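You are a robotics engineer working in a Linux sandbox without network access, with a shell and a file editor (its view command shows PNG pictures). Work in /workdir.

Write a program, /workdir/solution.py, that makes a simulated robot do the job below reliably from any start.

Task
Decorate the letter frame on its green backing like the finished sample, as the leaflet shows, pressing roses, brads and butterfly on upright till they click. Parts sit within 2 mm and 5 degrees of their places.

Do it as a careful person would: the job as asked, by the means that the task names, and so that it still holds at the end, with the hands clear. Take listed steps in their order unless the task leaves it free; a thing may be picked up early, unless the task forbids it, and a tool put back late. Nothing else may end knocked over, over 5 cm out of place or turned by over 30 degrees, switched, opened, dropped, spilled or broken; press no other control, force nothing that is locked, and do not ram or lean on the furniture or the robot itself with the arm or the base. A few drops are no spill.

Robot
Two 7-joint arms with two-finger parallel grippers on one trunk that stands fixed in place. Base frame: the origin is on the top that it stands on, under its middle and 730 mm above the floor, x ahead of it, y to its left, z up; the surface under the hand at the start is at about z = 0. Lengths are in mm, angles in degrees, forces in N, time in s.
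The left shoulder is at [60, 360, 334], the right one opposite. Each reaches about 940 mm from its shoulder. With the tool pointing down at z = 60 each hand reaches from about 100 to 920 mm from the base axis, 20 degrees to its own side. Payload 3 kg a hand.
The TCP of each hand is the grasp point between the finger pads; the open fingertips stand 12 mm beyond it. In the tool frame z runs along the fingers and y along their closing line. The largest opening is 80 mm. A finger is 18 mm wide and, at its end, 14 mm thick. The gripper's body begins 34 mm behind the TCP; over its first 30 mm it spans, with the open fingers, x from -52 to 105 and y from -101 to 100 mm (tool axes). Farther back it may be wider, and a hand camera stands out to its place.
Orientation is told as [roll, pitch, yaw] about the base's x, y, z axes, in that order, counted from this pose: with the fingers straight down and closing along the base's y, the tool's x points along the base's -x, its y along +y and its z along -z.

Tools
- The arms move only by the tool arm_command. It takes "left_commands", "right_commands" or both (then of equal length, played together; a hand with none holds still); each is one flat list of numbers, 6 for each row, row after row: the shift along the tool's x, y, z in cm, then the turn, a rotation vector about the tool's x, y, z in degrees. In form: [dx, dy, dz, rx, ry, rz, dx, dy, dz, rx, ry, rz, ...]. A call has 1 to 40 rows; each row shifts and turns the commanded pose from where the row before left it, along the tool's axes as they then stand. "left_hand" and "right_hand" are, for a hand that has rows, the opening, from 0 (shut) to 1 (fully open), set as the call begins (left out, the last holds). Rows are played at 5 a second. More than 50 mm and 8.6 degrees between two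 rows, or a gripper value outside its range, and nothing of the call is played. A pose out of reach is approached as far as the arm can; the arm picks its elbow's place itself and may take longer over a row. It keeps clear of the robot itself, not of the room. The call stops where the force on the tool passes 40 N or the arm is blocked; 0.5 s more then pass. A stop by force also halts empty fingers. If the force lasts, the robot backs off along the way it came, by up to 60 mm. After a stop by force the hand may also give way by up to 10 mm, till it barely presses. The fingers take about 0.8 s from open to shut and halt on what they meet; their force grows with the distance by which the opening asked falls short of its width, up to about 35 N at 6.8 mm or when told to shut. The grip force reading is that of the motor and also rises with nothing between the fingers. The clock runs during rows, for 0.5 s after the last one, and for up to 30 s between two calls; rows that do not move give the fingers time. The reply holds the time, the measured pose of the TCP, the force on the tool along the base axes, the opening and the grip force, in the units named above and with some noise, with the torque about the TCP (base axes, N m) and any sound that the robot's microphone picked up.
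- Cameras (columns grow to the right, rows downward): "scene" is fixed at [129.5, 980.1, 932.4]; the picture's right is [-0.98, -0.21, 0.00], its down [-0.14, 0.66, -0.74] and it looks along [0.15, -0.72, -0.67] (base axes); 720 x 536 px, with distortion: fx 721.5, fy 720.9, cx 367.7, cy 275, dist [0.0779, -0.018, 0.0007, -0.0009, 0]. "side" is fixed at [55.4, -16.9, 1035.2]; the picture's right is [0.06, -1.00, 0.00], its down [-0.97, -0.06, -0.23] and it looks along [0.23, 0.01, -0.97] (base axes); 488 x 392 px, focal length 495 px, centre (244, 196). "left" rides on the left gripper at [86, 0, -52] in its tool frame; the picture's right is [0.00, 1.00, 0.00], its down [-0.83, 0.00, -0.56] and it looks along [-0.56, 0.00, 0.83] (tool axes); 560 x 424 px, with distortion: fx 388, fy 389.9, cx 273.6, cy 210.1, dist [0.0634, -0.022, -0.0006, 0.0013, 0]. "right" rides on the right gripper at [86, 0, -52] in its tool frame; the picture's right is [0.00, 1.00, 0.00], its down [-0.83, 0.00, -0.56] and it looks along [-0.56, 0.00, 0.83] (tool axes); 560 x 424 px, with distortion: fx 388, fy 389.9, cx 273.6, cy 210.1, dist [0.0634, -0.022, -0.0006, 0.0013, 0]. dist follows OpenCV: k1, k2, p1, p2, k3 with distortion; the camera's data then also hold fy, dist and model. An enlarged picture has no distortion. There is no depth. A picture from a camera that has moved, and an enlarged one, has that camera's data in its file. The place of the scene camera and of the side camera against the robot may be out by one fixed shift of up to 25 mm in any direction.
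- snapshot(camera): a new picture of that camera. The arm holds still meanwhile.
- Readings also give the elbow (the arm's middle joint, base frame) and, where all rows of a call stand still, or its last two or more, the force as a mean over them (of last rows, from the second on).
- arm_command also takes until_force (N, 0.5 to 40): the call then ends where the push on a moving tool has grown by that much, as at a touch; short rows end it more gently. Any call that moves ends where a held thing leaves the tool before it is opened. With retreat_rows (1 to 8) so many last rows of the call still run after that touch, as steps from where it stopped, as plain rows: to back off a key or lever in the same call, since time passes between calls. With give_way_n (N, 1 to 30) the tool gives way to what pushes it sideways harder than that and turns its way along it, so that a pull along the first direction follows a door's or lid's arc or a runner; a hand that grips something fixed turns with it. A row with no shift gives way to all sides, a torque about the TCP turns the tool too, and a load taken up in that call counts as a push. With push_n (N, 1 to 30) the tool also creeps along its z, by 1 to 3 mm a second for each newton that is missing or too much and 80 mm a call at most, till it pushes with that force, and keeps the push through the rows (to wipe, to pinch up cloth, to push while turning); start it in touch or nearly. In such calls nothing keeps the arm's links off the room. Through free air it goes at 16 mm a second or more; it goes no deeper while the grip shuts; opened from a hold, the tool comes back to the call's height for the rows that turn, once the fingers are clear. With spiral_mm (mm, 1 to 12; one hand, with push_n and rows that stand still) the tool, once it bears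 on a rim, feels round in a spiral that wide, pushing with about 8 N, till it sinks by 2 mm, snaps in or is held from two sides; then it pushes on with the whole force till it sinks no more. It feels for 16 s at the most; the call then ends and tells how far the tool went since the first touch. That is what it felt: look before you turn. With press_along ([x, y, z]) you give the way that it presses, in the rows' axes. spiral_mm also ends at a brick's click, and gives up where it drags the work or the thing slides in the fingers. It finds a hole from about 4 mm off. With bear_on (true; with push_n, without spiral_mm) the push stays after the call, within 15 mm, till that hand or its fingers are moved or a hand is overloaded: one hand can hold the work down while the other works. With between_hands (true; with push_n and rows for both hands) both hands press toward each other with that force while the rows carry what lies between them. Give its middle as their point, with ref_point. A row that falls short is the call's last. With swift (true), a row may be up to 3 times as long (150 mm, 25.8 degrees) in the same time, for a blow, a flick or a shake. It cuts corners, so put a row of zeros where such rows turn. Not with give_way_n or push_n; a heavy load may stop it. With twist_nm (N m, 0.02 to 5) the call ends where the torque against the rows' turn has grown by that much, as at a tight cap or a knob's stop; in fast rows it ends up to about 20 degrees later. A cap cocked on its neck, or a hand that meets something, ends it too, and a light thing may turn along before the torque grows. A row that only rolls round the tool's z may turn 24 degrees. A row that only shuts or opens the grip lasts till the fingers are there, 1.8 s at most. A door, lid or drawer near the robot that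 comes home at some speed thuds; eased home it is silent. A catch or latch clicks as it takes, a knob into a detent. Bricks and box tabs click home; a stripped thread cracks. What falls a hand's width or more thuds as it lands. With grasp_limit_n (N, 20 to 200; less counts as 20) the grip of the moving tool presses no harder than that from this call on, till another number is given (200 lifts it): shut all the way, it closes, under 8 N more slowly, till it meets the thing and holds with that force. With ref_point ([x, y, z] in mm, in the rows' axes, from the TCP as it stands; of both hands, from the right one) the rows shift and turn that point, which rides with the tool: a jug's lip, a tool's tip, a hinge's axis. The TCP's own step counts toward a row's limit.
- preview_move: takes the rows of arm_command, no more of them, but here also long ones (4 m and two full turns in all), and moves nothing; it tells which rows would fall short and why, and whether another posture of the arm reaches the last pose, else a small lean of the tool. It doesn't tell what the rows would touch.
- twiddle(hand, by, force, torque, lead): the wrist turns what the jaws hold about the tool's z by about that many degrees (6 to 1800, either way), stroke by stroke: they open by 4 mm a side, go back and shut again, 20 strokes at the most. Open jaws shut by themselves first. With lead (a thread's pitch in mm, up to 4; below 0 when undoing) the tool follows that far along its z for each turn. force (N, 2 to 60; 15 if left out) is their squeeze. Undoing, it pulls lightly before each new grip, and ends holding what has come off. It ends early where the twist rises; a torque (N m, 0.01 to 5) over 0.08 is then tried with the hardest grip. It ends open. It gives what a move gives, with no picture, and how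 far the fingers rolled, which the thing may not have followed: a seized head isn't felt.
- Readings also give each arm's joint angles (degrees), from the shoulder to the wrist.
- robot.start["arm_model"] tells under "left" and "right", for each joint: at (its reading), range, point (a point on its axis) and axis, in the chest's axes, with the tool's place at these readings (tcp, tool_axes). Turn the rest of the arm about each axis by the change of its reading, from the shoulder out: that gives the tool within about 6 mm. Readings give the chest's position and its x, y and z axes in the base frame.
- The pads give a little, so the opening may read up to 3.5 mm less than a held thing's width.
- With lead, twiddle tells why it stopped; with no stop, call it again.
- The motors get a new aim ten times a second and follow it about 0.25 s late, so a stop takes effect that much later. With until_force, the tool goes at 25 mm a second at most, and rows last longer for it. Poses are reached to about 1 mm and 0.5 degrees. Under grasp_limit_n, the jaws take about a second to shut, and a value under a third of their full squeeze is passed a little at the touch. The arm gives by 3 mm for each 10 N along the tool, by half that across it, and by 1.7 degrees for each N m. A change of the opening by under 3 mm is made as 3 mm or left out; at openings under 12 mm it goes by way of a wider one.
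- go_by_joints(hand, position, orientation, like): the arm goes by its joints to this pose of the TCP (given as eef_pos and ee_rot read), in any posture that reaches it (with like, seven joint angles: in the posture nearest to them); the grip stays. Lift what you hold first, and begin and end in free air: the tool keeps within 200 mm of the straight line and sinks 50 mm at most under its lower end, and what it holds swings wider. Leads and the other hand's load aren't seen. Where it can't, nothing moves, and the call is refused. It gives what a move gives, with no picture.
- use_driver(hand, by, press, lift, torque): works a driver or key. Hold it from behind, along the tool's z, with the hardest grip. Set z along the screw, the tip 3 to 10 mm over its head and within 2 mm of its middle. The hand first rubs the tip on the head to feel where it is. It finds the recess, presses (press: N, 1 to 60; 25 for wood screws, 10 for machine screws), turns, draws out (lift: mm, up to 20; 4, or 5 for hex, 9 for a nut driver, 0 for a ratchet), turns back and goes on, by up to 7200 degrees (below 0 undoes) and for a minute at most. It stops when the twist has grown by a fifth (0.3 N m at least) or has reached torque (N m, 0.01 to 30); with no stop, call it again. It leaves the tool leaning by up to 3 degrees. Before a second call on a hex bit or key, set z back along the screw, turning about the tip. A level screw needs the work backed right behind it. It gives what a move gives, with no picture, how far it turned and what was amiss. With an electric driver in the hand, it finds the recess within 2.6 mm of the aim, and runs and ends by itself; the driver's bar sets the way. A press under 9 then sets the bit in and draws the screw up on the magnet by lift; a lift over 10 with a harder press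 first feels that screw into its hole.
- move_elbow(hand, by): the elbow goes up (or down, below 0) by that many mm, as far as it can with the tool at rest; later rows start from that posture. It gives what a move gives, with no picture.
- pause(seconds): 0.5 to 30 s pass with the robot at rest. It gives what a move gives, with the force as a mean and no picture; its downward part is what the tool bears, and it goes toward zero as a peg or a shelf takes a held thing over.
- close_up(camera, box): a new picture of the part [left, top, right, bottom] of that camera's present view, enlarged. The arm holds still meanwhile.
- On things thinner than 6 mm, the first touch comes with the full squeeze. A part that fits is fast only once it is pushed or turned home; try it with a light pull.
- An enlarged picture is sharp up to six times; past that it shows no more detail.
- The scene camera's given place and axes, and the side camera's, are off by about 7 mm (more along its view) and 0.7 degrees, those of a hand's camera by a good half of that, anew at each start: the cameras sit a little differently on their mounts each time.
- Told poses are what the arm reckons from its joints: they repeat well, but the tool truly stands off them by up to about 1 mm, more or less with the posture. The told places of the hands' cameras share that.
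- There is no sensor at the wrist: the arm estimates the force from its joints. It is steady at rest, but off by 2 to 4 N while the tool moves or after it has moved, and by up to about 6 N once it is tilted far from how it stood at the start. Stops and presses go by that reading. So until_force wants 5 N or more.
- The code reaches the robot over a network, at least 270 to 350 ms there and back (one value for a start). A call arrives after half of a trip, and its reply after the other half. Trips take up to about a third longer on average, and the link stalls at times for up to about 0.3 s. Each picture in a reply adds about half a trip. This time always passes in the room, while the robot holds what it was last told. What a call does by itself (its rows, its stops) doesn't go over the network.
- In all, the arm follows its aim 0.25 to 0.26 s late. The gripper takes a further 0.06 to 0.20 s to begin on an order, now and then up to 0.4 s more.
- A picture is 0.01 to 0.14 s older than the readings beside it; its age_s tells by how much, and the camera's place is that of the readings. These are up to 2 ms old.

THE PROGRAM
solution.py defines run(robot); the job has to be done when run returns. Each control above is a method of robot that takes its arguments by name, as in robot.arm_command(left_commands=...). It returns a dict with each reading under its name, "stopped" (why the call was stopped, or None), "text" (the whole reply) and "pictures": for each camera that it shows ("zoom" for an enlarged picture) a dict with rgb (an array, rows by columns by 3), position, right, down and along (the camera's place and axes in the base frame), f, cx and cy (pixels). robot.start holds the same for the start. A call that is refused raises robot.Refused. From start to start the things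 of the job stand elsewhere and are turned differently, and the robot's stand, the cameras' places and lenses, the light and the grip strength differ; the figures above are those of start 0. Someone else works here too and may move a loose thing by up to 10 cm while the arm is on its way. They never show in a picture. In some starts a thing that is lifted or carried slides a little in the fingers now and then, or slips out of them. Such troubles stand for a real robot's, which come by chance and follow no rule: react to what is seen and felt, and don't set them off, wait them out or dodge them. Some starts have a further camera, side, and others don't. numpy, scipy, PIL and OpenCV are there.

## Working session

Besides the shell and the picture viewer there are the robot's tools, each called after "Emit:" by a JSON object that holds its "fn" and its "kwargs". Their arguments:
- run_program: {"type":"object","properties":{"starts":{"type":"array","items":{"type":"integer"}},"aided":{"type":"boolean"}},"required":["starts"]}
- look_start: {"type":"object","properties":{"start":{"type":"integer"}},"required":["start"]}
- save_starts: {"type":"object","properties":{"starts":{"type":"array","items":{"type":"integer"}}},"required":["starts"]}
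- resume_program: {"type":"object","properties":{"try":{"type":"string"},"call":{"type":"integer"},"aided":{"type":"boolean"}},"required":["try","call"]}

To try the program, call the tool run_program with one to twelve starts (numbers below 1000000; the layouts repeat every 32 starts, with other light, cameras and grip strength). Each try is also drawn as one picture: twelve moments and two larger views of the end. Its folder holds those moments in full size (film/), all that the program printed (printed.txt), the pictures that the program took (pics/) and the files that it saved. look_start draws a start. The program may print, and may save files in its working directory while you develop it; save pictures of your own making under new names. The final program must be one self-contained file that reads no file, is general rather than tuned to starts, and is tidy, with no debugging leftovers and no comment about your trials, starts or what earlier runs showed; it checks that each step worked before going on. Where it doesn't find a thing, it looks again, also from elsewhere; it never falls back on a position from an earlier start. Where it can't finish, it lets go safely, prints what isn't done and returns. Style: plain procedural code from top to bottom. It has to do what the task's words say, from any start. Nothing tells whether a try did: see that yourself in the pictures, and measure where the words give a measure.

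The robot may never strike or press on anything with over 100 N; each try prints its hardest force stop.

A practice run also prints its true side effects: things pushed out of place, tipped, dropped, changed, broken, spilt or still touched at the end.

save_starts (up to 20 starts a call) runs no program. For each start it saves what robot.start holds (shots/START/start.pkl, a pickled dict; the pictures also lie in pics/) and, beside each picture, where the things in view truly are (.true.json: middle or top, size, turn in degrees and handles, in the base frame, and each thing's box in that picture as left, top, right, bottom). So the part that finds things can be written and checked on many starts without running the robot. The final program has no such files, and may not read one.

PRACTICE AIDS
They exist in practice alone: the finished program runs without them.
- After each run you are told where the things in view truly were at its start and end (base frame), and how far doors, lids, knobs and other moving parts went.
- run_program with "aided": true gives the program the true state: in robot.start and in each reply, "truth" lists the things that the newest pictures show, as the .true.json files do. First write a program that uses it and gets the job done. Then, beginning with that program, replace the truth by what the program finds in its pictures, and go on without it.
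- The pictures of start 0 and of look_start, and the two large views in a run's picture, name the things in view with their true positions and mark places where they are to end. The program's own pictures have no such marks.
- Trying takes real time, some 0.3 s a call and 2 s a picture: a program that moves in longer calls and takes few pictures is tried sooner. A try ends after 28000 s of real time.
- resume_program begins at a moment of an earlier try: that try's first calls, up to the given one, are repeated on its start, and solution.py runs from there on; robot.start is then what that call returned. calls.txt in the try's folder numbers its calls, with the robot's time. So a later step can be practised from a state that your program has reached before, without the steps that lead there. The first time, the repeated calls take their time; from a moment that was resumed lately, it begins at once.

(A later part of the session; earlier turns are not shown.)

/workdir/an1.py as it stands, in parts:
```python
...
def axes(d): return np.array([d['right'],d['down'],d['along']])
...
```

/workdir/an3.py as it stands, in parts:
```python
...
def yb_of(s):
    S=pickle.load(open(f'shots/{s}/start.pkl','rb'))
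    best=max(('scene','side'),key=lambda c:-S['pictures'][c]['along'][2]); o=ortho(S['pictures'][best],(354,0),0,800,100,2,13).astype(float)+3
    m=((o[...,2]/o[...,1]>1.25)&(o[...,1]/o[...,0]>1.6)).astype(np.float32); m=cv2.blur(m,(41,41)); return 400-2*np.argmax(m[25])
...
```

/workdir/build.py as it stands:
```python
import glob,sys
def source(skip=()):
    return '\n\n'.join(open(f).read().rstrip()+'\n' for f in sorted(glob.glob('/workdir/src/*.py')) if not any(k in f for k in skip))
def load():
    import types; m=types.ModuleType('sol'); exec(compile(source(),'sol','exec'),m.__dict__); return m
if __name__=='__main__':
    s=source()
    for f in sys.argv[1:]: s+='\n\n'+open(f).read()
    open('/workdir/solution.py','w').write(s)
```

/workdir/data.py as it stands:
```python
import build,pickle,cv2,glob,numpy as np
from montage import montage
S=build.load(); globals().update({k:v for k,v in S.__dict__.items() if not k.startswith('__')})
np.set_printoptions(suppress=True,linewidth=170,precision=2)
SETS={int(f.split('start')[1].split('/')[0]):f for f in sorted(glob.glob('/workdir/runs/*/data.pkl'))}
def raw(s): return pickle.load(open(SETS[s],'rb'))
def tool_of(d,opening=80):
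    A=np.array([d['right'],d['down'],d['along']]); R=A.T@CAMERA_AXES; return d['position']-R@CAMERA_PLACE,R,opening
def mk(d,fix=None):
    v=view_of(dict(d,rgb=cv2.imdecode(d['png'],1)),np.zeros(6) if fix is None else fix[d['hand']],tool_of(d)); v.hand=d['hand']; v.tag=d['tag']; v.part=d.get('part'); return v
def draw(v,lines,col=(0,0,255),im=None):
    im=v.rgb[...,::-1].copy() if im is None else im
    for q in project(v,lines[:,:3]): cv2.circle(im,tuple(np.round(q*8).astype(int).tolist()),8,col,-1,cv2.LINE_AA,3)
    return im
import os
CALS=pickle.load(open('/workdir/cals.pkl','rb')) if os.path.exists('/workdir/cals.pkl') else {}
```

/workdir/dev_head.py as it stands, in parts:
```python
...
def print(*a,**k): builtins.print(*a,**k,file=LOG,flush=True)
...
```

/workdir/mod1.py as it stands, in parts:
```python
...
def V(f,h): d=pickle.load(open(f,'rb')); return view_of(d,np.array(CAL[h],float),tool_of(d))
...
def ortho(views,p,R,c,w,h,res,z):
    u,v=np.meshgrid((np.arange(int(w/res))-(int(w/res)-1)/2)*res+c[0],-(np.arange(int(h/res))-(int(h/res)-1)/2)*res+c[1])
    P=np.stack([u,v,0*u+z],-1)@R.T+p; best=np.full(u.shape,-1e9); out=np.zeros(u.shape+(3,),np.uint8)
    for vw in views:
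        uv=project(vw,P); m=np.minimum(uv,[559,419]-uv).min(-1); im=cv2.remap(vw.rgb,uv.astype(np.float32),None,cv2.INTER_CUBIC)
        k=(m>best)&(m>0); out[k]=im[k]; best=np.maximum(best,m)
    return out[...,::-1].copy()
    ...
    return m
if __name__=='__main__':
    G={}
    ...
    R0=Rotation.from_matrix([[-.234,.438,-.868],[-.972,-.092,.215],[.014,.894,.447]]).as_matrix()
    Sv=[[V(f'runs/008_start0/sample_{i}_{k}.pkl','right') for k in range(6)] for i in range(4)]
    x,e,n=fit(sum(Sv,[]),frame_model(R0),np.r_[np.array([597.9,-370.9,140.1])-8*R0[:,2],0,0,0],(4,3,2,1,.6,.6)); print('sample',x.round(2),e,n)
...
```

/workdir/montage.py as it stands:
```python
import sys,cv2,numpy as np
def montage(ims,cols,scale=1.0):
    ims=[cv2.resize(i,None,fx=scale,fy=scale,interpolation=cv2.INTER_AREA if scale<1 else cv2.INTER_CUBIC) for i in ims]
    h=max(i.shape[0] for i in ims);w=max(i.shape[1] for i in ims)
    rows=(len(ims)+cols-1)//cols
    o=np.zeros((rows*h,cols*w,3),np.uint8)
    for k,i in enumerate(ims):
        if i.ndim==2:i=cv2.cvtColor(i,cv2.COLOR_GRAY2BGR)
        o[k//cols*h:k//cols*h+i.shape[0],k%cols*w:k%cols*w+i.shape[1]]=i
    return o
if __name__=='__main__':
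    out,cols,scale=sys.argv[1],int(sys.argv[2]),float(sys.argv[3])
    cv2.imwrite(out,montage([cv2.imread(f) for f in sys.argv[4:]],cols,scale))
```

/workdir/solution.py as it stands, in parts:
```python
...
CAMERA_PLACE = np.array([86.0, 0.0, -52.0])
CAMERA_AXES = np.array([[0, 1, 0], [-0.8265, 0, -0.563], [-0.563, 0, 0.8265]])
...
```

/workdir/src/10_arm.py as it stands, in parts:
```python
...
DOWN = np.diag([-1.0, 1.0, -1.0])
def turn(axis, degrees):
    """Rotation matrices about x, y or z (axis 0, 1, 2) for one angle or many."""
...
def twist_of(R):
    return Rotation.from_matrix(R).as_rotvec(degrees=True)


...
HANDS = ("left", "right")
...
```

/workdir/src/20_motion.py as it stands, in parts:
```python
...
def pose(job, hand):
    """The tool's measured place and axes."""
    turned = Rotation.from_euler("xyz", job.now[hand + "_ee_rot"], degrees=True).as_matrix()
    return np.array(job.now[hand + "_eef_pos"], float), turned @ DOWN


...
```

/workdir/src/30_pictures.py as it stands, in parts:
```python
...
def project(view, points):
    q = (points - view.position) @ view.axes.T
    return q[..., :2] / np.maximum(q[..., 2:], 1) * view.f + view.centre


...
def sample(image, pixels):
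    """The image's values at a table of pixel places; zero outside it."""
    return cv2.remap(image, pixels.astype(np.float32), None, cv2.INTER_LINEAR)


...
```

View /workdir/v/a.png

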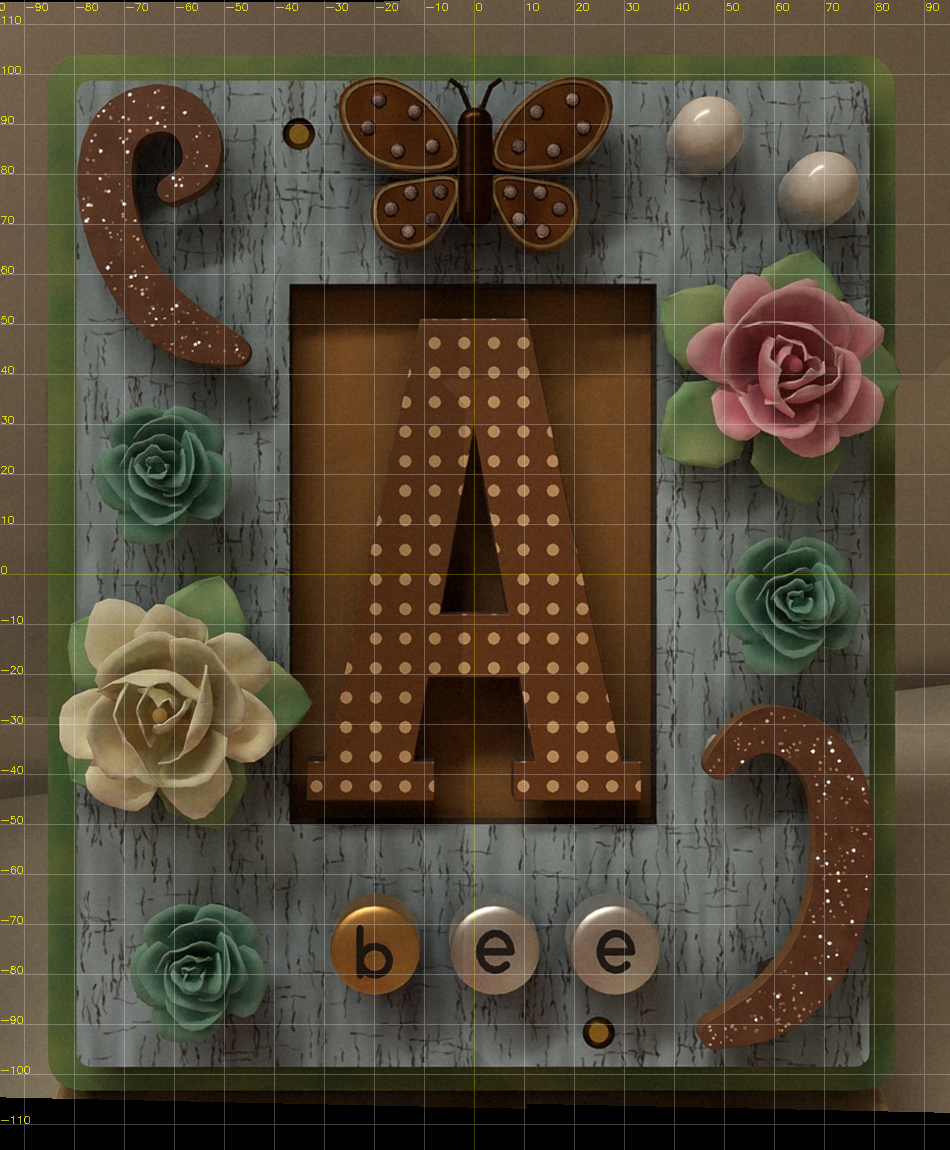

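```bash
cd /workdir && cat > t1.py <<'E'
from data import *
D=raw(34)
for t in D['truth']: print({k:v for k,v in t.items() if k not in('box',)})
for s in SETS:
    D=raw(s)
    for h in HANDS:
        pass
E
python3 t1.py; sed -n 1,12p runs/012_start39/log.txt | cut -c1-220
```

```text
{'name': 'crackled frame', 'centre': [395.0, 152.0, 17.0], 'size': [164.0, 204.0, 21.0], 'yaw': -7.0, 'tilt': 0, 'foot_top_z': [6.0, 27.0]}
{'name': 'dotted letter', 'centre': [418.0, -270.0, 13.0], 'size': [68.0, 98.0, 14.0], 'yaw': -98.0, 'tilt': 0, 'foot_top_z': [6.0, 20.0]}
{'name': 'curled swirl', 'centre': [462.0, -351.0, 11.0], 'size': [34.0, 56.0, 10.0], 'yaw': -114.0, 'tilt': 0, 'foot_top_z': [6.0, 16.0]}
{'name': 'long swirl', 'centre': [431.0, -459.0, 10.0], 'size': [35.0, 69.0, 10.0], 'yaw': -101.0, 'tilt': 18, 'foot_top_z': [-2.0, 23.0]}
{'name': 'leaf collar', 'centre': [162.0, -85.0, 5.0], 'size': [49.0, 51.0, 8.0], 'yaw': -39.0, 'tilt': 7, 'foot_top_z': [-3.0, 14.0]}
{'name': 'leaf collar', 'centre': [265.0, -351.0, 10.0], 'size': [49.0, 51.0, 8.0], 'yaw': -77.0, 'tilt': 0, 'foot_top_z': [6.0, 14.0]}
{'name': 'cream frame rose', 'centre': [275.0, -271.0, 16.0], 'size': [36.0, 36.0, 21.0], 'yaw': 117.0, 'tilt': 0, 'foot_top_z': [6.0, 27.0]}
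{'name': 'pink frame rose', 'centre': [360.0, -420.0, 16.0], 'size': [32.0, 32.0, 19.0], 'yaw': 119.0, 'tilt': 0, 'foot_top_z': [6.0, 25.0]}
{'name': 'teal frame rose', 'centre': [208.0, -452.0, 15.0], 'size': [24.0, 24.0, 17.0], 'yaw': 5.0, 'tilt': 0, 'foot_top_z': [6.0, 23.0]}
{'name': 'teal frame rose', 'centre': [322.0, -475.0, 9.0], 'size': [24.0, 24.0, 17.0], 'yaw': -89.0, 'tilt': 0, 'foot_top_z': [0.0, 17.0]}
{'name': 'teal frame rose', 'centre': [155.0, -286.0, 10.0], 'size': [24.0, 24.0, 17.0], 'yaw': -37.0, 'tilt': 62, 'foot_top_z': [-7.0, 28.0]}
{'name': 'bronze butterfly', 'centre': [218.0, 268.0, 7.0], 'size': [55.0, 34.0, 14.0], 'yaw': -82.0, 'tilt': 1, 'foot_top_z': [0.0, 15.0]}
{'name': 'brass letter brad', 'centre': [159.0, 198.0, 6.0], 'size': [18.0, 18.0, 11.0], 'yaw': 39.0, 'tilt': 0, 'foot_top_z': [0.0, 11.0]}
{'name': 'steel letter brad', 'centre': [234.0, 98.0, 12.0], 'size': [18.0, 18.0, 11.0], 'yaw': 130.0, 'tilt': 0, 'foot_top_z': [6.0, 17.0]}
{'name': 'steel letter brad', 'centre': [177.0, 77.0, 12.0], 'size': [18.0, 18.0, 11.0], 'yaw': -117.0, 'tilt': 0, 'foot_top_z': [6.0, 17.0]}
{'name': 'pearl brad', 'centre': [257.0, 298.0, 7.0], 'size': [14.0, 14.0, 15.0], 'yaw': -108.0, 'tilt': 98, 'foot_top_z': [-4.0, 18.0]}
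  [1] t1.9 go_ r [511.1,-264.3,569.3] [-0.1,0.0,11.9] F[-0.3,1.0,-1.6] o79.9/0.1 J[11,-15,1,100,0,95,0] 
  [2] t4.7 go_ l [309.5,338.0,338.7] [0.0,34.0,-90.2] F[-1.1,-0.7,0.9] o79.9/0.1 J[15,-51,11,162,-23,82,-63] 
  [4] t7.1 go_ l [309.8,147.2,338.8] [0.1,33.9,-90.0] F[0.3,0.9,0.4] o79.9/0.0 J[30,-24,20,140,-14,88,-39] 
  [6] t9.5 go_ l [309.7,-42.8,338.6] [0.1,34.0,-89.9] F[-0.4,0.2,-0.6] o79.9/0.1 J[35,7,31,108,-17,98,-20] 
  [8] t11.9 go_ l [337.4,50.8,226.6] [0.2,29.9,-110.1] F[1.1,-0.1,1.5] o79.9/0.1 J[30,-4,28,139,-24,66,-39] 
  [10] t14.4 go_ l [337.5,115.6,128.2] [-0.1,-0.1,-49.8] F[-1.1,-1.0,0.1] o79.9/0.1 J[34,-5,8,162,2,23,-10] 
  [12] t16.9 go_ l [397.8,116.8,146.4] [0.2,30.0,25.1] F[0.1,0.6,-1.4] o79.9/0.0 J[16,7,12,140,27,56,33] 
  [14] t19.4 go_ l [311.8,88.7,115.4] [-0.1,-0.2,10.0] F[-0.1,0.9,-0.8] o79.9/0.0 J[44,-2,3,162,0,20,57] 
  [16] t22.1 go_ l [330.1,112.5,115.7] [-0.1,-0.3,-35.1] F[1.2,-0.5,0.0] o79.9/0.0 J[31,-3,12,162,2,20,6] 
  [17] t24.3 go_ l [346.4,138.5,114.9] [0.0,0.0,-79.9] F[-1.0,-0.5,0.7] o79.9/0.1 J[19,-3,19,163,3,20,-44] 
  [19] t27.6 go_ l [511.4,265.0,569.7] [0.1,0.0,-12.2] F[0.1,-0.3,-0.9] o79.9/0.1 J[9,-15,2,100,0,95,-1] 
  [20] t29.8 go_ r [309.8,-37.5,338.6] [-0.1,34.3,90.1] F[-0.7,0.0,-1.5] o79.9/0.2 J[45,-6,15,123,-15,93,-27] 
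```

```bash
cd /workdir && cat > t1.py <<'E'
from data import *
import re
for s in (39,34):
  D=raw(s); L=open(SETS[s].replace('data.pkl','log.txt')).read().split('\n')
  rec={}
  for l in L:
    m=re.match(r'\s+\[\d+\] t([\d.]+) \w+ (\w) (\[.*?\]) (\[.*?\])',l)
    if m: rec[(float(m[1]),m[2])]=(np.array(eval(m[3])),np.array(eval(m[4])))
  for d in D['views']:
    if d['hand']!='left': continue
    p,a=rec[(d['t'],d['hand'][0])]; R=Rotation.from_euler('xyz',a,degrees=True).as_matrix()@DOWN
    A=np.array([d['right'],d['down'],d['along']]); R2=A.T@CAMERA_AXES
    print(s,d['tag'],d['t'],d['position']-p-R@CAMERA_PLACE,(d['position']-p)@R-CAMERA_PLACE,twist_of(R.T@R2),a)
  print({k:v for k,v in D['lens']['left'].items()})
E
python3 t1.py
```

```text
39 survey 4.7 [-0.45  4.18 -0.2 ] [ 3.35 -0.46  2.5 ] [ 0.1  -0.05 -0.17] [  0.   34.  -90.2]
39 survey 7.1 [-0.21  4.52 -0.23] [ 3.63 -0.21  2.71] [ 0.12 -0.06 -0.12] [  0.1  33.9 -90. ]
39 survey 9.5 [-0.24  4.88 -0.2 ] [ 3.93 -0.23  2.9 ] [ 0.1  -0.07 -0.14] [  0.1  34.  -89.9]
39 cal 11.9 [ 0.86  3.87 -0.75] [ 3.03 -0.53  2.6 ] [ 0.08  0.02 -0.12] [   0.2   29.9 -110.1]
39 cal 14.4 [-2.4   2.69 -2.45] [ 3.61 -0.1   2.44] [0.04 0.06 0.07] [ -0.1  -0.1 -49.8]
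39 cal 16.9 [-4.08 -1.47 -0.63] [3.42 0.39 2.71] [0.18 0.03 0.07] [ 0.2 30.  25.1]
39 cal 19.4 [-3.41 -0.52 -2.6 ] [3.46 0.08 2.59] [-0.    0.19 -0.12] [-0.1 -0.2 10. ]
39 cal 24.3 [-1.32  3.43 -2.6 ] [ 3.61 -0.7   2.6 ] [-0.01 -0.06 -0.17] [  0.    0.  -79.9]
39 top 60.8 [-4.13  0.67 -0.58] [3.37 0.68 2.45] [ 0.18  0.05 -0.03] [ 0.1 28.1  0.2]
39 side 63.1 [-4.42 -1.    2.3 ] [ 4.41 -1.    2.31] [ 0.16  0.03 -0.01] [ 0.  55.2  0. ]
39 top 91.5 [-3.96  2.23 -0.79] [ 3.64 -0.06  2.83] [ 0.06  0.01 -0.02] [ -0.2  28.  -30.2]
39 side 93.9 [-1.9   3.27 -2.45] [ 3.79 -0.    2.44] [-0.03  0.09 -0.04] [ -0.1  -0.1 -59.9]
39 side 122.5 [ 2.6   2.11 -2.25] [ 3.3  -0.52  2.25] [-0.    0.06 -0.05] [   0.1    0.1 -149.8]
39 top 150.7 [-1.83  4.09 -0.9 ] [3.52 0.46 2.88] [ 0.34 -0.01 -0.01] [  0.2  27.9 -59.9]
39 side 153.3 [-0.25  4.01 -2.85] [ 4.01 -0.24  2.84] [ 0.04 -0.04 -0.15] [  0.   -0.1 -89.9]
39 top 156.9 [ 1.54  3.71 -0.6 ] [ 3.24 -0.52  2.39] [-0.02  0.02 -0.1 ] [   0.1   27.9 -120. ]
39 side 159.3 [-0.11  4.4  -2.6 ] [ 4.4  -0.11  2.6 ] [ 0.09 -0.16 -0.22] [  0.1   0.  -90. ]
39 side 164.2 [-3.3   2.05 -2.55] [3.88 0.12 2.56] [ 0.04 -0.01 -0.05] [  0.    0.1 -30. ]
39 top 166.4 [-3.65  2.47 -0.5 ] [3.65 0.29 2.5 ] [ 0.25  0.19 -0.05] [  0.2  27.9 -30.2]
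39 side 174.6 [-3.8  -0.24 -2.4 ] [ 3.8  -0.24  2.4 ] [-0.09  0.07 -0.08] [-0.1  0.  -0.1]
39 top 177.7 [-4.38  0.13 -0.71] [3.54 0.13 2.67] [ 0.07  0.   -0.04] [-0.2 27.8 -0.1]
39 side 182.9 [-3.52 -0.23 -2.2 ] [ 3.53 -0.23  2.19] [ 0.03  0.17 -0.07] [-0.2 -0.2 -0.1]
39 top 208.7 [-4.58  0.3  -0.61] [3.77 0.31 2.67] [ 0.1   0.04 -0.01] [-0.1 27.8  0.1]
39 side 212.2 [-3.31  1.65 -2.3 ] [ 3.69 -0.22  2.3 ] [ 0.06  0.06 -0.09] [  0.2   0.  -29.7]
{'position': array([509. , 256.9, 379. ]), 'right': array([-0.,  1., -0.]), 'down': array([0.83, 0.  , 0.56]), 'along': array([ 0.56,  0.  , -0.83]), 'f': 388.0, 'cx': 273.6, 'cy': 210.1, 'fy': 389.9, 'dist': array([ 0.06, -0.02, -0.  ,  0.  ,  0.  ]), 'model': 'radial', 'age_s': 0.032}
34 survey 6.4 [ 0.66  0.32 -0.13] [0.2  0.66 0.29] [ 0.06  0.01 -0.13] [  0.1  33.9 -89.9]
34 survey 8.8 [0.37 0.32 0.17] [0.36 0.37 0.04] [ 0.01 -0.04 -0.05] [  0.   33.9 -89.9]
34 survey 11.3 [ 0.57  1.12 -0.03] [0.92 0.57 0.65] [-0.01 -0.01 -0.06] [  0.3  33.9 -90. ]
34 cal 13.4 [ 0.57  0.83 -0.09] [0.8  0.25 0.57] [-0.1  -0.1  -0.06] [  -0.2   30.3 -110.3]
34 cal 16.1 [ 0.14  0.57 -0.35] [0.35 0.47 0.35] [-0.08  0.11  0.09] [  0.1  -0.3 -49.9]
34 cal 18.6 [-0.04  0.14 -0.03] [-0.04  0.14  0.01] [-0.05  0.    0.2 ] [ 0.  30.  25.2]
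34 cal 20.8 [-0.11 -0.04 -0.3 ] [ 0.12 -0.02  0.3 ] [ 0.    0.05 -0.06] [0.2 0.  9.9]
34 cal 25.5 [ 0.16  0.49 -0.3 ] [0.46 0.24 0.3 ] [-0.04  0.06 -0.1 ] [  0.1  -0.2 -80.2]
34 top 130.1 [ 0.02  0.41 -0.17] [-0.1   0.41  0.14] [ 0.01 -0.05 -0.04] [ 0.  28.2 -0.1]
34 top 132.8 [0.02 0.2  0.03] [-0.    0.2  -0.04] [ 0.11 -0.04 -0.01] [ 0.1 28.2 -0.1]
34 side 135.7 [0.28 0.34 0.05] [-0.07  0.43 -0.05] [-0.04 -0.05  0.01] [ -0.1   0.1 -30.1]
34 side 166.2 [ 0.75  0.66 -0.1 ] [ 0.98 -0.19  0.1 ] [-0.06 -0.02 -0.03] [   0.     0.2 -149.9]
34 side 169.1 [ 0.74  0.24 -0.1 ] [ 0.52 -0.57  0.1 ] [ 0.03  0.14 -0.13] [ -0.1  -0.2 150.1]
34 top 174.2 [ 0.69  0.38 -0.07] [0.3  0.69 0.24] [-0.12 -0.01  0.12] [ -0.1  28.2 -89.8]
34 top 180.3 [0.46 0.83 0.23] [0.54 0.82 0.02] [-0.03 -0.05  0.08] [  0.   28.2 -59.8]
34 top 187.7 [-0.39  1.03  0.5 ] [ 0.99  0.7  -0.05] [-0.02 -0.02 -0.06] [ -0.1  27.9 -30.2]
34 side 190.5 [-0.2  -0.13 -0.2 ] [ 0.2  -0.13  0.2 ] [-0.04  0.06  0.07] [-0.2  0.   0.1]
34 top 192.9 [0.25 0.28 0.32] [ 0.25  0.36 -0.23] [ 0.1  -0.02 -0.19] [ -0.1  28.1 -60.2]
34 top 195.3 [-0.68  0.65 -0.28] [0.67 0.22 0.67] [ 0.15 -0.03  0.07] [  0.2  28.1 -29.9]
34 top 197.4 [-0.33  0.01  0.3 ] [ 0.43  0.01 -0.11] [-0.09 -0.1   0.12] [-0.2 27.9  0.1]
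34 side 204.2 [0.17 0.   0.15] [-0.15 -0.08 -0.15] [ 0.06  0.08 -0.01] [ 0.2 -0.1 30. ]
{'position': array([437.3,  22.2, 379.5]), 'right': array([ 0.,  1., -0.]), 'down': array([0.83, 0.  , 0.56]), 'along': array([ 0.56, -0.  , -0.83]), 'f': 388.0, 'cx': 273.6, 'cy': 210.1, 'fy': 389.9, 'dist': array([ 0.06, -0.02, -0.  ,  0.  ,  0.  ]), 'model': 'radial', 'age_s': 0.03}
```

```bash
cd /workdir && cat > t1.py <<'E'
from data import *
import re
for s in SETS:
  D=raw(s); L=open(SETS[s].replace('data.pkl','log.txt')).read().split('\n')
  rec={}
  for l in L:
    m=re.match(r'\s+\[\d+\] t([\d.]+) \w+ (\w) (\[.*?\]) (\[.*?\])',l)
    if m: rec[(float(m[1]),m[2])]=(np.array(eval(m[3])),np.array(eval(m[4])))
  for h in HANDS:
    M=[];y=[];T=[]
    for d in D['views']:
      if d['hand']!=h or (d['t'],h[0]) not in rec: continue
      p,a=rec[(d['t'],d['hand'][0])]; R=Rotation.from_euler('xyz',a,degrees=True).as_matrix()@DOWN
      A=np.array([d['right'],d['down'],d['along']]); R2=A.T@CAMERA_AXES
      M.append(np.c_[np.eye(3),R2]); y.append(d['position']-p-R2@CAMERA_PLACE); T.append(twist_of(R.T@R2))
    M=np.concatenate(M);y=np.concatenate(y); x=np.linalg.lstsq(M,y,rcond=None)[0]
    print(s,h,'base',x[:3],'tool',x[3:],'rms',np.std(M@x-y).round(2),np.mean(T,0),np.std(T,0),D['lens'][h]['f'],D['lens'][h]['cx'],CALS[s][h])
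for s in range(0,32,3):
    d=pickle.load(open(f'shots/{s}/start.pkl','rb'))
    print(s,[((d['pictures'][h]['position']-d[h+'_eef_pos'])@(Rotation.from_euler('xyz',d[h+'_ee_rot'],degrees=True).as_matrix()@DOWN)).round(1).tolist() for h in HANDS])
E
python3 t1.py; cat runs/012_start39/calls.txt | head -20
```

```text
34 left base [0.45 0.12 0.01] tool [0.49 0.04 0.21] rms 0.24 [-0.01 -0.   -0.01] [0.07 0.06 0.1 ] 388.0 273.6 [ 2.79 -2.72  1.41  0.2   0.06 -0.39]
34 right base [ 1.11  0.89 -1.38] tool [ 0.31 -0.06  0.21] rms 0.26 [0.02 0.07 0.01] [0.06 0.1  0.09] 388.0 273.6 [-1.86 -1.71  1.73  0.27  0.09  0.32]
45 left base [-0.22  0.05 -0.67] tool [ 0.58  0.19 -0.39] rms 0.32 [ 0.01  0.04 -0.12] [0.06 0.09 0.09] 388.0 273.6 [ 1.62 -2.65 -4.3   0.15 -0.14  0.41]
45 right base [-1.3  -0.1  -1.13] tool [0.37 0.13 0.32] rms 0.26 [ 0.01  0.05 -0.1 ] [0.07 0.09 0.09] 388.0 273.6 [-0.68  3.76  7.98  0.22 -0.06  0.13]
39 left base [-0.16  0.12 -0.13] tool [ 3.58 -0.05  2.44] rms 0.26 [ 0.08  0.03 -0.07] [0.09 0.08 0.07] 388.0 273.6 [-3.73  9.34 -9.79  0.27  0.04  0.26]
39 right base [-1.32  0.41 -1.26] tool [ 0.34 -0.05  0.27] rms 0.26 [ 0.05  0.08 -0.07] [0.07 0.08 0.06] 388.0 273.6 [ 1.31  0.26  1.85 -0.09  0.28  0.27]
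52 left base [-0.21  0.35 -0.12] tool [ 0.49 -0.07  0.07] rms 0.28 [0.01 0.06 0.05] [0.07 0.12 0.09] 388.0 273.6 [-2.05  2.46 -3.31  0.31 -0.11 -0.5 ]
52 right base [-0.6   0.92 -1.16] tool [ 0.41 -0.04  0.07] rms 0.25 [-0.04  0.11  0.04] [0.07 0.09 0.07] 388.0 273.6 [-2.26  1.54 -2.63  0.13  0.16  0.16]
56 left base [ 0.34  0.51 -0.13] tool [ 0.41 -0.13  0.21] rms 0.28 [-0.01  0.02  0.02] [0.07 0.07 0.1 ] 388.0 273.6 [ 0.89 -2.    3.64  0.16  0.79 -0.58]
56 right base [ 0.67  1.47 -1.76] tool [ 0.44 -0.07 -0.08] rms 0.28 [0.01 0.06 0.03] [0.06 0.08 0.08] 388.0 273.6 [-1.96  4.44  1.54  0.02  0.16 -0.16]
60 left base [ 0.35  0.58 -0.1 ] tool [ 0.33 -0.06  0.19] rms 0.25 [-0.02  0.09  0.04] [0.06 0.1  0.07] 388.0 273.6 [-0.88 -1.14  2.9   0.08 -0.5   0.05]
60 right base [ 0.98  1.64 -1.96] tool [ 0.45 -0.04  0.01] rms 0.23 [-0.05  0.08  0.03] [0.08 0.07 0.08] 388.0 273.6 [-3.53  3.08  1.82  0.02  0.    0.33]
0 [[86.4, 0.2, -51.7], [86.4, 1.2, -50.6]]
3 [[86.3, -0.4, -51.8], [85.0, -0.8, -50.8]]
6 [[86.2, 0.3, -51.7], [86.0, 1.7, -50.5]]
9 [[86.5, 0.3, -51.7], [87.6, 1.3, -50.2]]
12 [[86.2, 0.5, -51.6], [86.2, 1.4, -50.2]]
15 [[85.8, -0.4, -51.7], [85.0, -0.4, -50.6]]
18 [[85.8, 0.2, -52.0], [84.8, 0.8, -50.2]]
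21 [[85.9, 0.2, -51.8], [85.3, 0.7, -50.6]]
24 [[86.3, 0.3, -51.9], [85.6, 0.7, -51.1]]
27 [[86.6, -0.2, -52.0], [87.6, -0.7, -50.6]]
30 [[85.9, 0.2, -51.7], [85.3, 0.6, -51.0]]
1 1.9 s go_by_joints
2 4.7 s go_by_joints
3 5.0 s close_up
4 7.1 s go_by_joints
5 7.4 s close_up
6 9.5 s go_by_joints
7 9.8 s close_up
8 11.9 s go_by_joints
9 12.2 s close_up
10 14.4 s go_by_joints
11 14.8 s close_up
12 16.9 s go_by_joints
13 17.3 s close_up
14 19.4 s go_by_joints
15 19.7 s close_up
16 22.1 s go_by_joints
17 24.3 s go_by_joints
18 24.6 s close_up
19 27.6 s go_by_joints
20 29.8 s go_by_joints
```

```bash
cd /workdir
cat > t1.py <<'E'
from data import *
ims=[cv2.resize(cv2.imread(f'shots/{s}/pics/000_scene.png')[120:500,150:560],None,fx=.46,fy=.46,interpolation=cv2.INTER_AREA) for s in range(32)]
cv2.imwrite('v/a.png',montage(ims,8))
ims=[]
for s in SETS:
    D=raw(s)
    for d in D['views']:
        if d['tag']=='top' and 'rose' in D['truth'][d['part']]['name']:
            t=D['truth'][d['part']]; v=mk(d,CALS[s]); c=np.array(t['centre'],float); R=turn(2,t['yaw'])
            g=np.linspace(-1,1,240)*(t['size'][0]/2+4); P=np.stack([*np.meshgrid(g,-g),np.full((240,240),3.)],-1)@R.T+c
            im=sample(v.rgb,project(v,P))[...,::-1].copy(); cv2.putText(im,f"{s} {t['tilt']}",(2,12),0,.45,(255,255,255)); ims.append((t['name'],im))
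ims.sort(key=lambda a:a[0]); cv2.imwrite('v/b.png',montage([i for n,i in ims],6))
E
python3 t1.py
```

```text
(no output)
```

View /workdir/v/a.png

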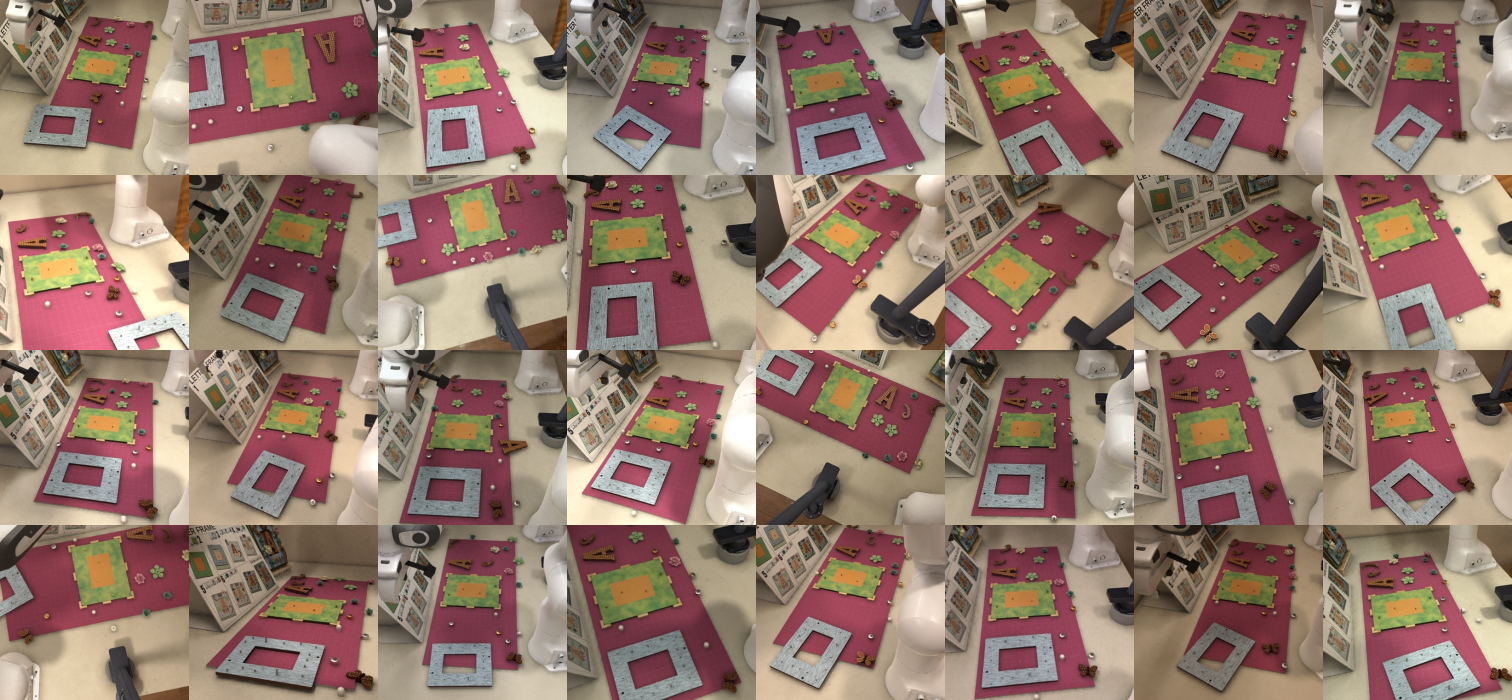

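View /workdir/v/b.png

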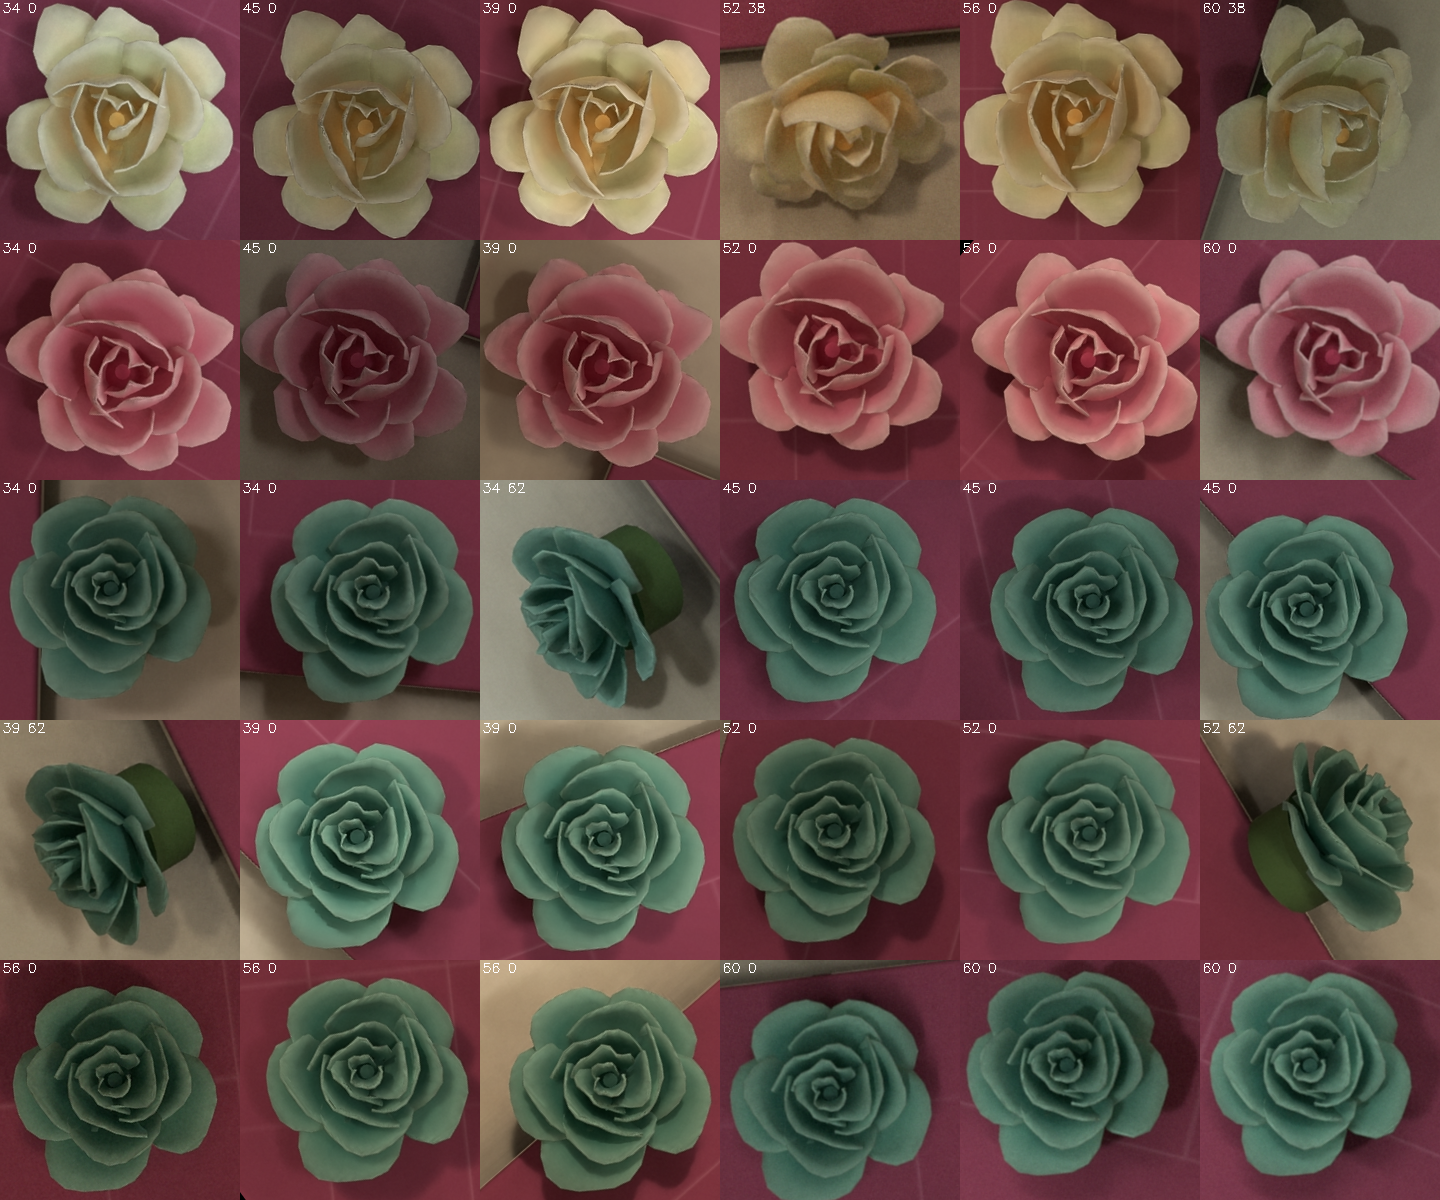

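```bash
cd /workdir && cat > t1.py <<'E'
from data import *
ims=[]
for s in SETS:
    D=raw(s)
    for d in D['views']:
        if d['tag'] in('top','side'):
            t=D['truth'][d['part']]
            if 'brad' in t['name'] and (t['tilt']>3 or s==39):
                v=mk(d,CALS[s]); c=np.array(t['centre'],float); q=project(v,c); k=v.f/((c-v.position)@v.axes[2])
                im=cv2.warpAffine(v.rgb[...,::-1],np.array([[6/k,0,90-q[0]*6/k],[0,6/k,90-q[1]*6/k]]),(180,180),flags=cv2.INTER_AREA); cv2.putText(im,f"{s} {t['name'][:5]} {t['tilt']} {d['tag']}",(2,12),0,.42,(255,255,255)); ims.append(im)
print(len(ims)); cv2.imwrite('v/a.png',montage(ims,8))
E
python3 t1.py; ls runs/005_start0/*z.png
```

```text
20
runs/005_start0/butterfly_0z.png
runs/005_start0/butterfly_1z.png
runs/005_start0/butterfly_2z.png
runs/005_start0/butterfly_3z.png
runs/005_start0/butterfly_ownz.png
runs/005_start0/collar_0z.png
runs/005_start0/collar_1z.png
runs/005_start0/collar_2z.png
runs/005_start0/collar_3z.png
runs/005_start0/collar_ownz.png
runs/005_start0/e_0z.png
runs/005_start0/e_1z.png
runs/005_start0/e_2z.png
runs/005_start0/e_3z.png
runs/005_start0/e_ownz.png
runs/005_start0/hand_0z.png
runs/005_start0/hand_1z.png
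runs/005_start0/hand_2z.png
runs/005_start0/hand_3z.png
runs/005_start0/hand_4z.png
runs/005_start0/letter_0z.png
runs/005_start0/letter_1z.png
runs/005_start0/letter_2z.png
runs/005_start0/letter_3z.png
runs/005_start0/letter_ownz.png
runs/005_start0/long_0z.png
runs/005_start0/long_1z.png
runs/005_start0/long_2z.png
runs/005_start0/long_3z.png
runs/005_start0/long_ownz.png
runs/005_start0/pearl_0z.png
runs/005_start0/pearl_1z.png
runs/005_start0/pearl_2z.png
runs/005_start0/pearl_3z.png
runs/005_start0/pearl_ownz.png
runs/005_start0/teal_0z.png
runs/005_start0/teal_1z.png
runs/005_start0/teal_2z.png
runs/005_start0/teal_3z.png
runs/005_start0/teal_ownz.png
```

View /workdir/v/a.png

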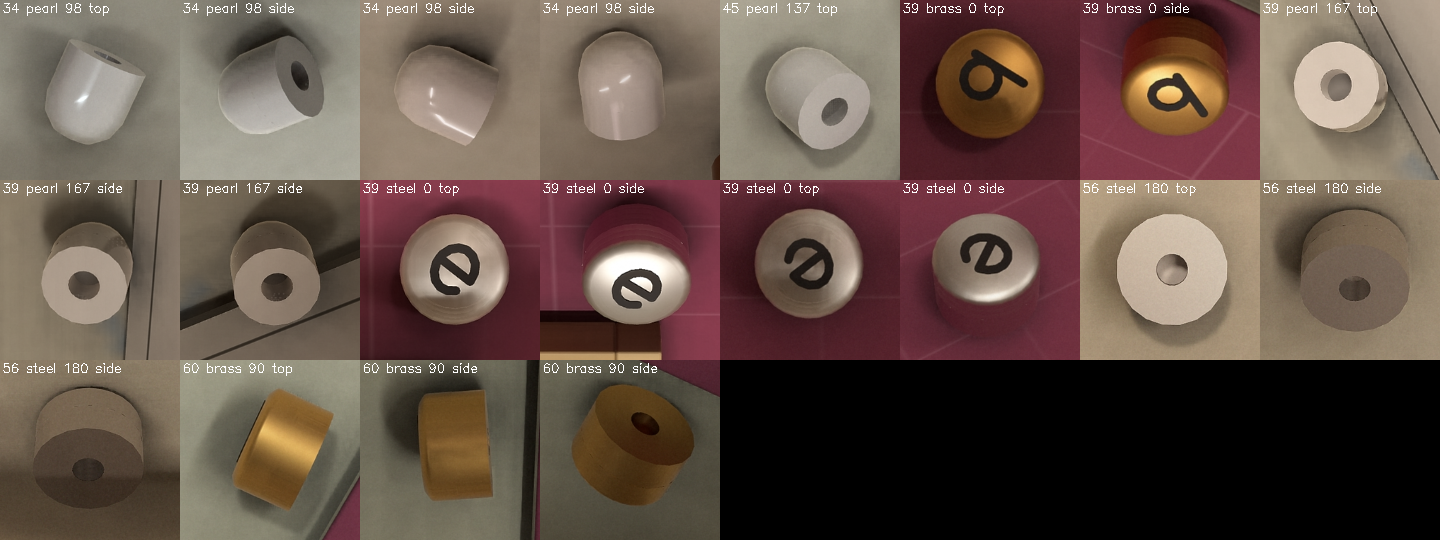

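```bash
cd /workdir && R=runs/005_start0; python3 montage.py v/a.png 4 0.68 $R/butterfly_{0z,1z,2z,ownz}.png $R/collar_{0z,1z,2z,ownz}.png $R/long_{0z,1z,2z,ownz}.png $R/teal_{0z,1z,2z,ownz}.png $R/letter_{0z,1z,2z,ownz}.png
```

```text
(no output)
```

View /workdir/v/a.png

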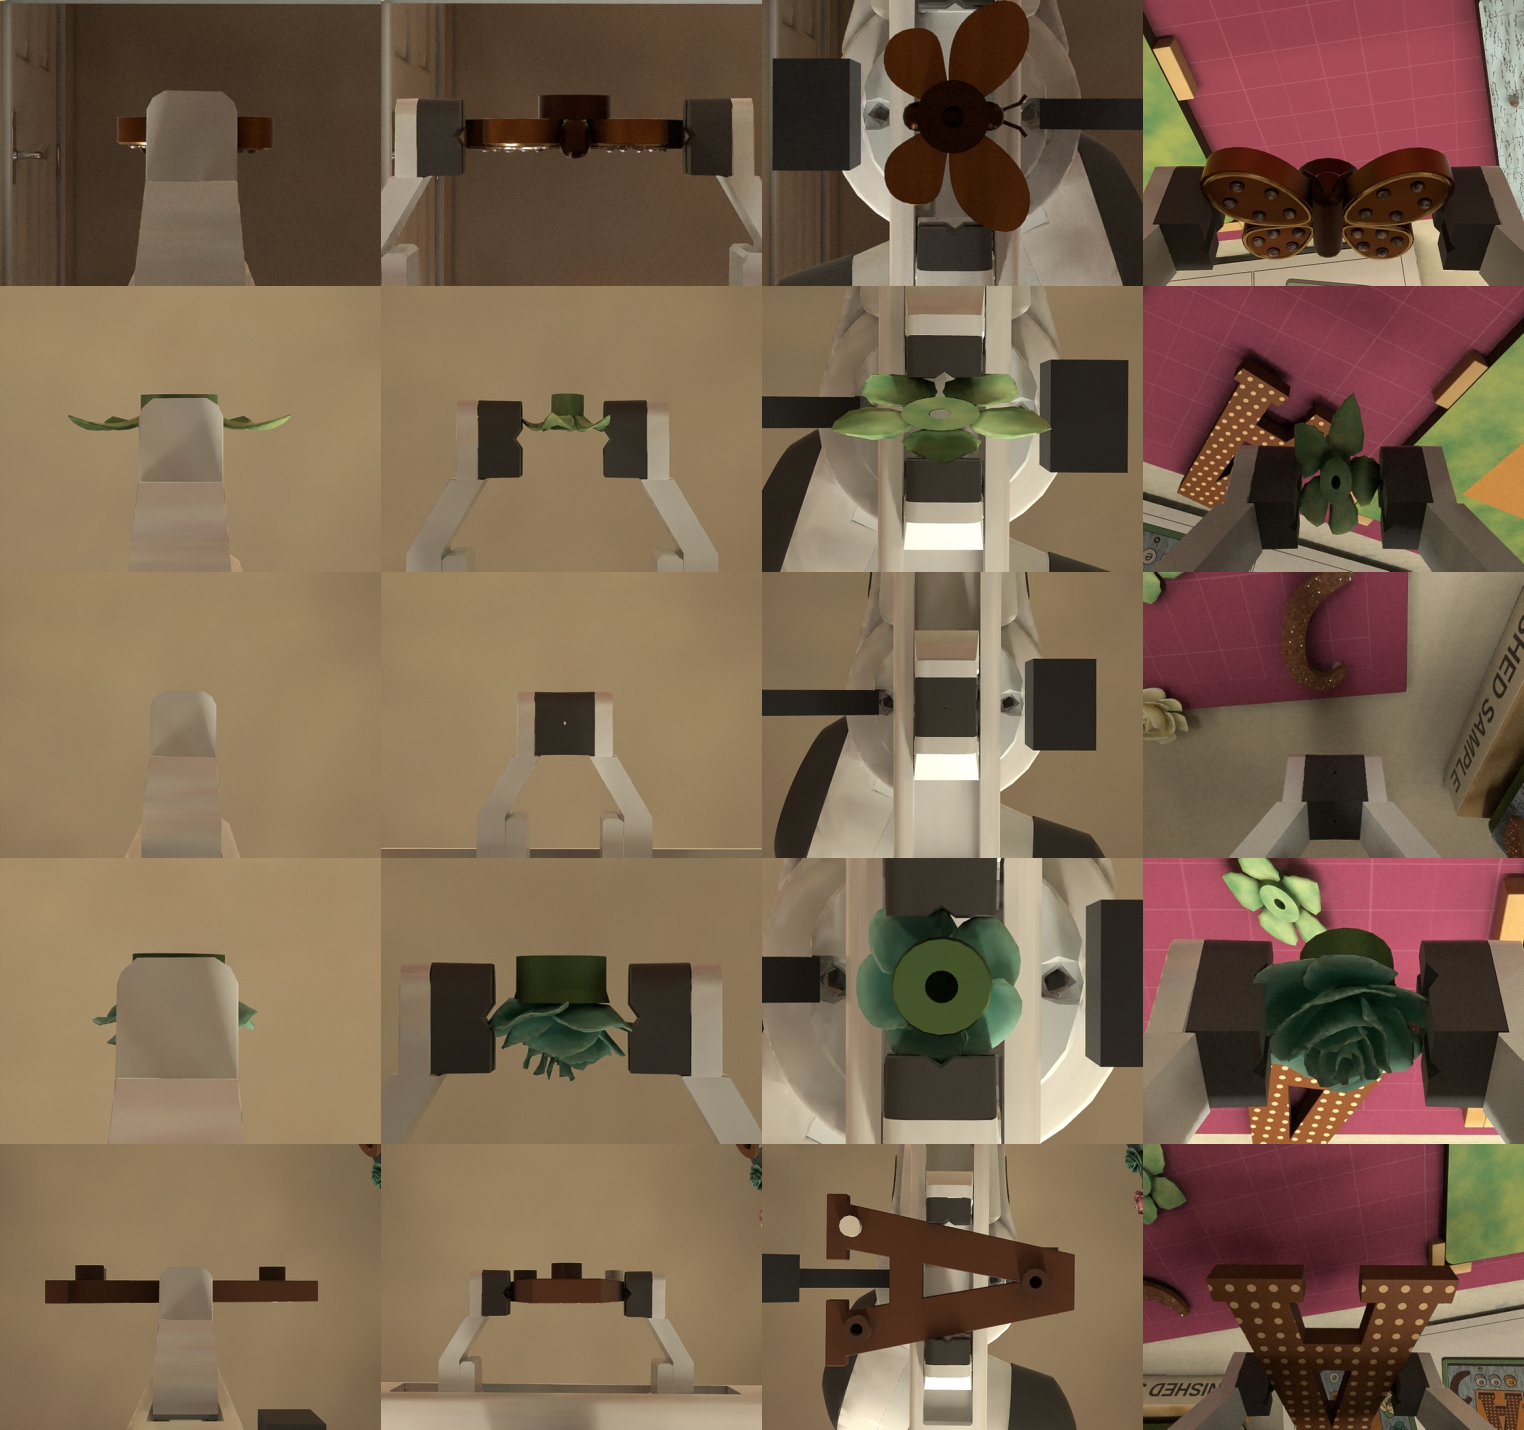

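```bash
cd /workdir && cat > tr1.py <<'E'
from mod1 import *
import data
G=pickle.load(open('G.pkl','rb'))
Sv=[[V(f'runs/008_start0/sample_{i}_{k}.pkl','right') for k in range(6)] for i in range(4)]
def grid2(im,res,c,step=5):
    im=im.copy();h,w=im.shape[:2];o=im.copy()
    for k in range(-30,31):
        x=int(round((w-1)/2+(k*step-c[0])/res));y=int(round((h-1)/2-(k*step-c[1])/res))
        cv2.line(o,(x,0),(x,h),(255,255,255),1);cv2.line(o,(0,y),(w,y),(255,255,255),1)
        cv2.putText(im,str(k*step),(x+1,10),0,.35,(0,255,255),1);cv2.putText(im,str(k*step),(0,y-1),0,.35,(0,255,255),1)
    return cv2.addWeighted(im,.82,o,.18,0)
def br(im,g=1.6): return np.uint8(np.clip(255*(im/255.*g)**.8,0,255))
if __name__=='__main__':
    ims=[]
    for c,z in(((-62,70),18),((62,-60),18)):
        ims.append(grid2(br(ortho(Sv[0],*G['sample'][0],c,45,76,.11,z)),.11,c))
    ims2=[grid2(br(ortho(Sv[0],*G['sample'][0],(0,82),62,40,.11,19)),.11,(0,82)),grid2(br(ortho(Sv[0],*G['sample'][0],(4,-75),70,24,.095,18.5)),.095,(4,-75),2)]
    a=montage(ims,2); b=montage(ims2,1); o=np.zeros((max(len(a),len(b)),a.shape[1]+b.shape[1],3),np.uint8); o[:len(a),:a.shape[1]]=a; o[:len(b),a.shape[1]:]=b
    cv2.imwrite('v/a.png',o)
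E
python3 tr1.py
```

```text
(no output)
```

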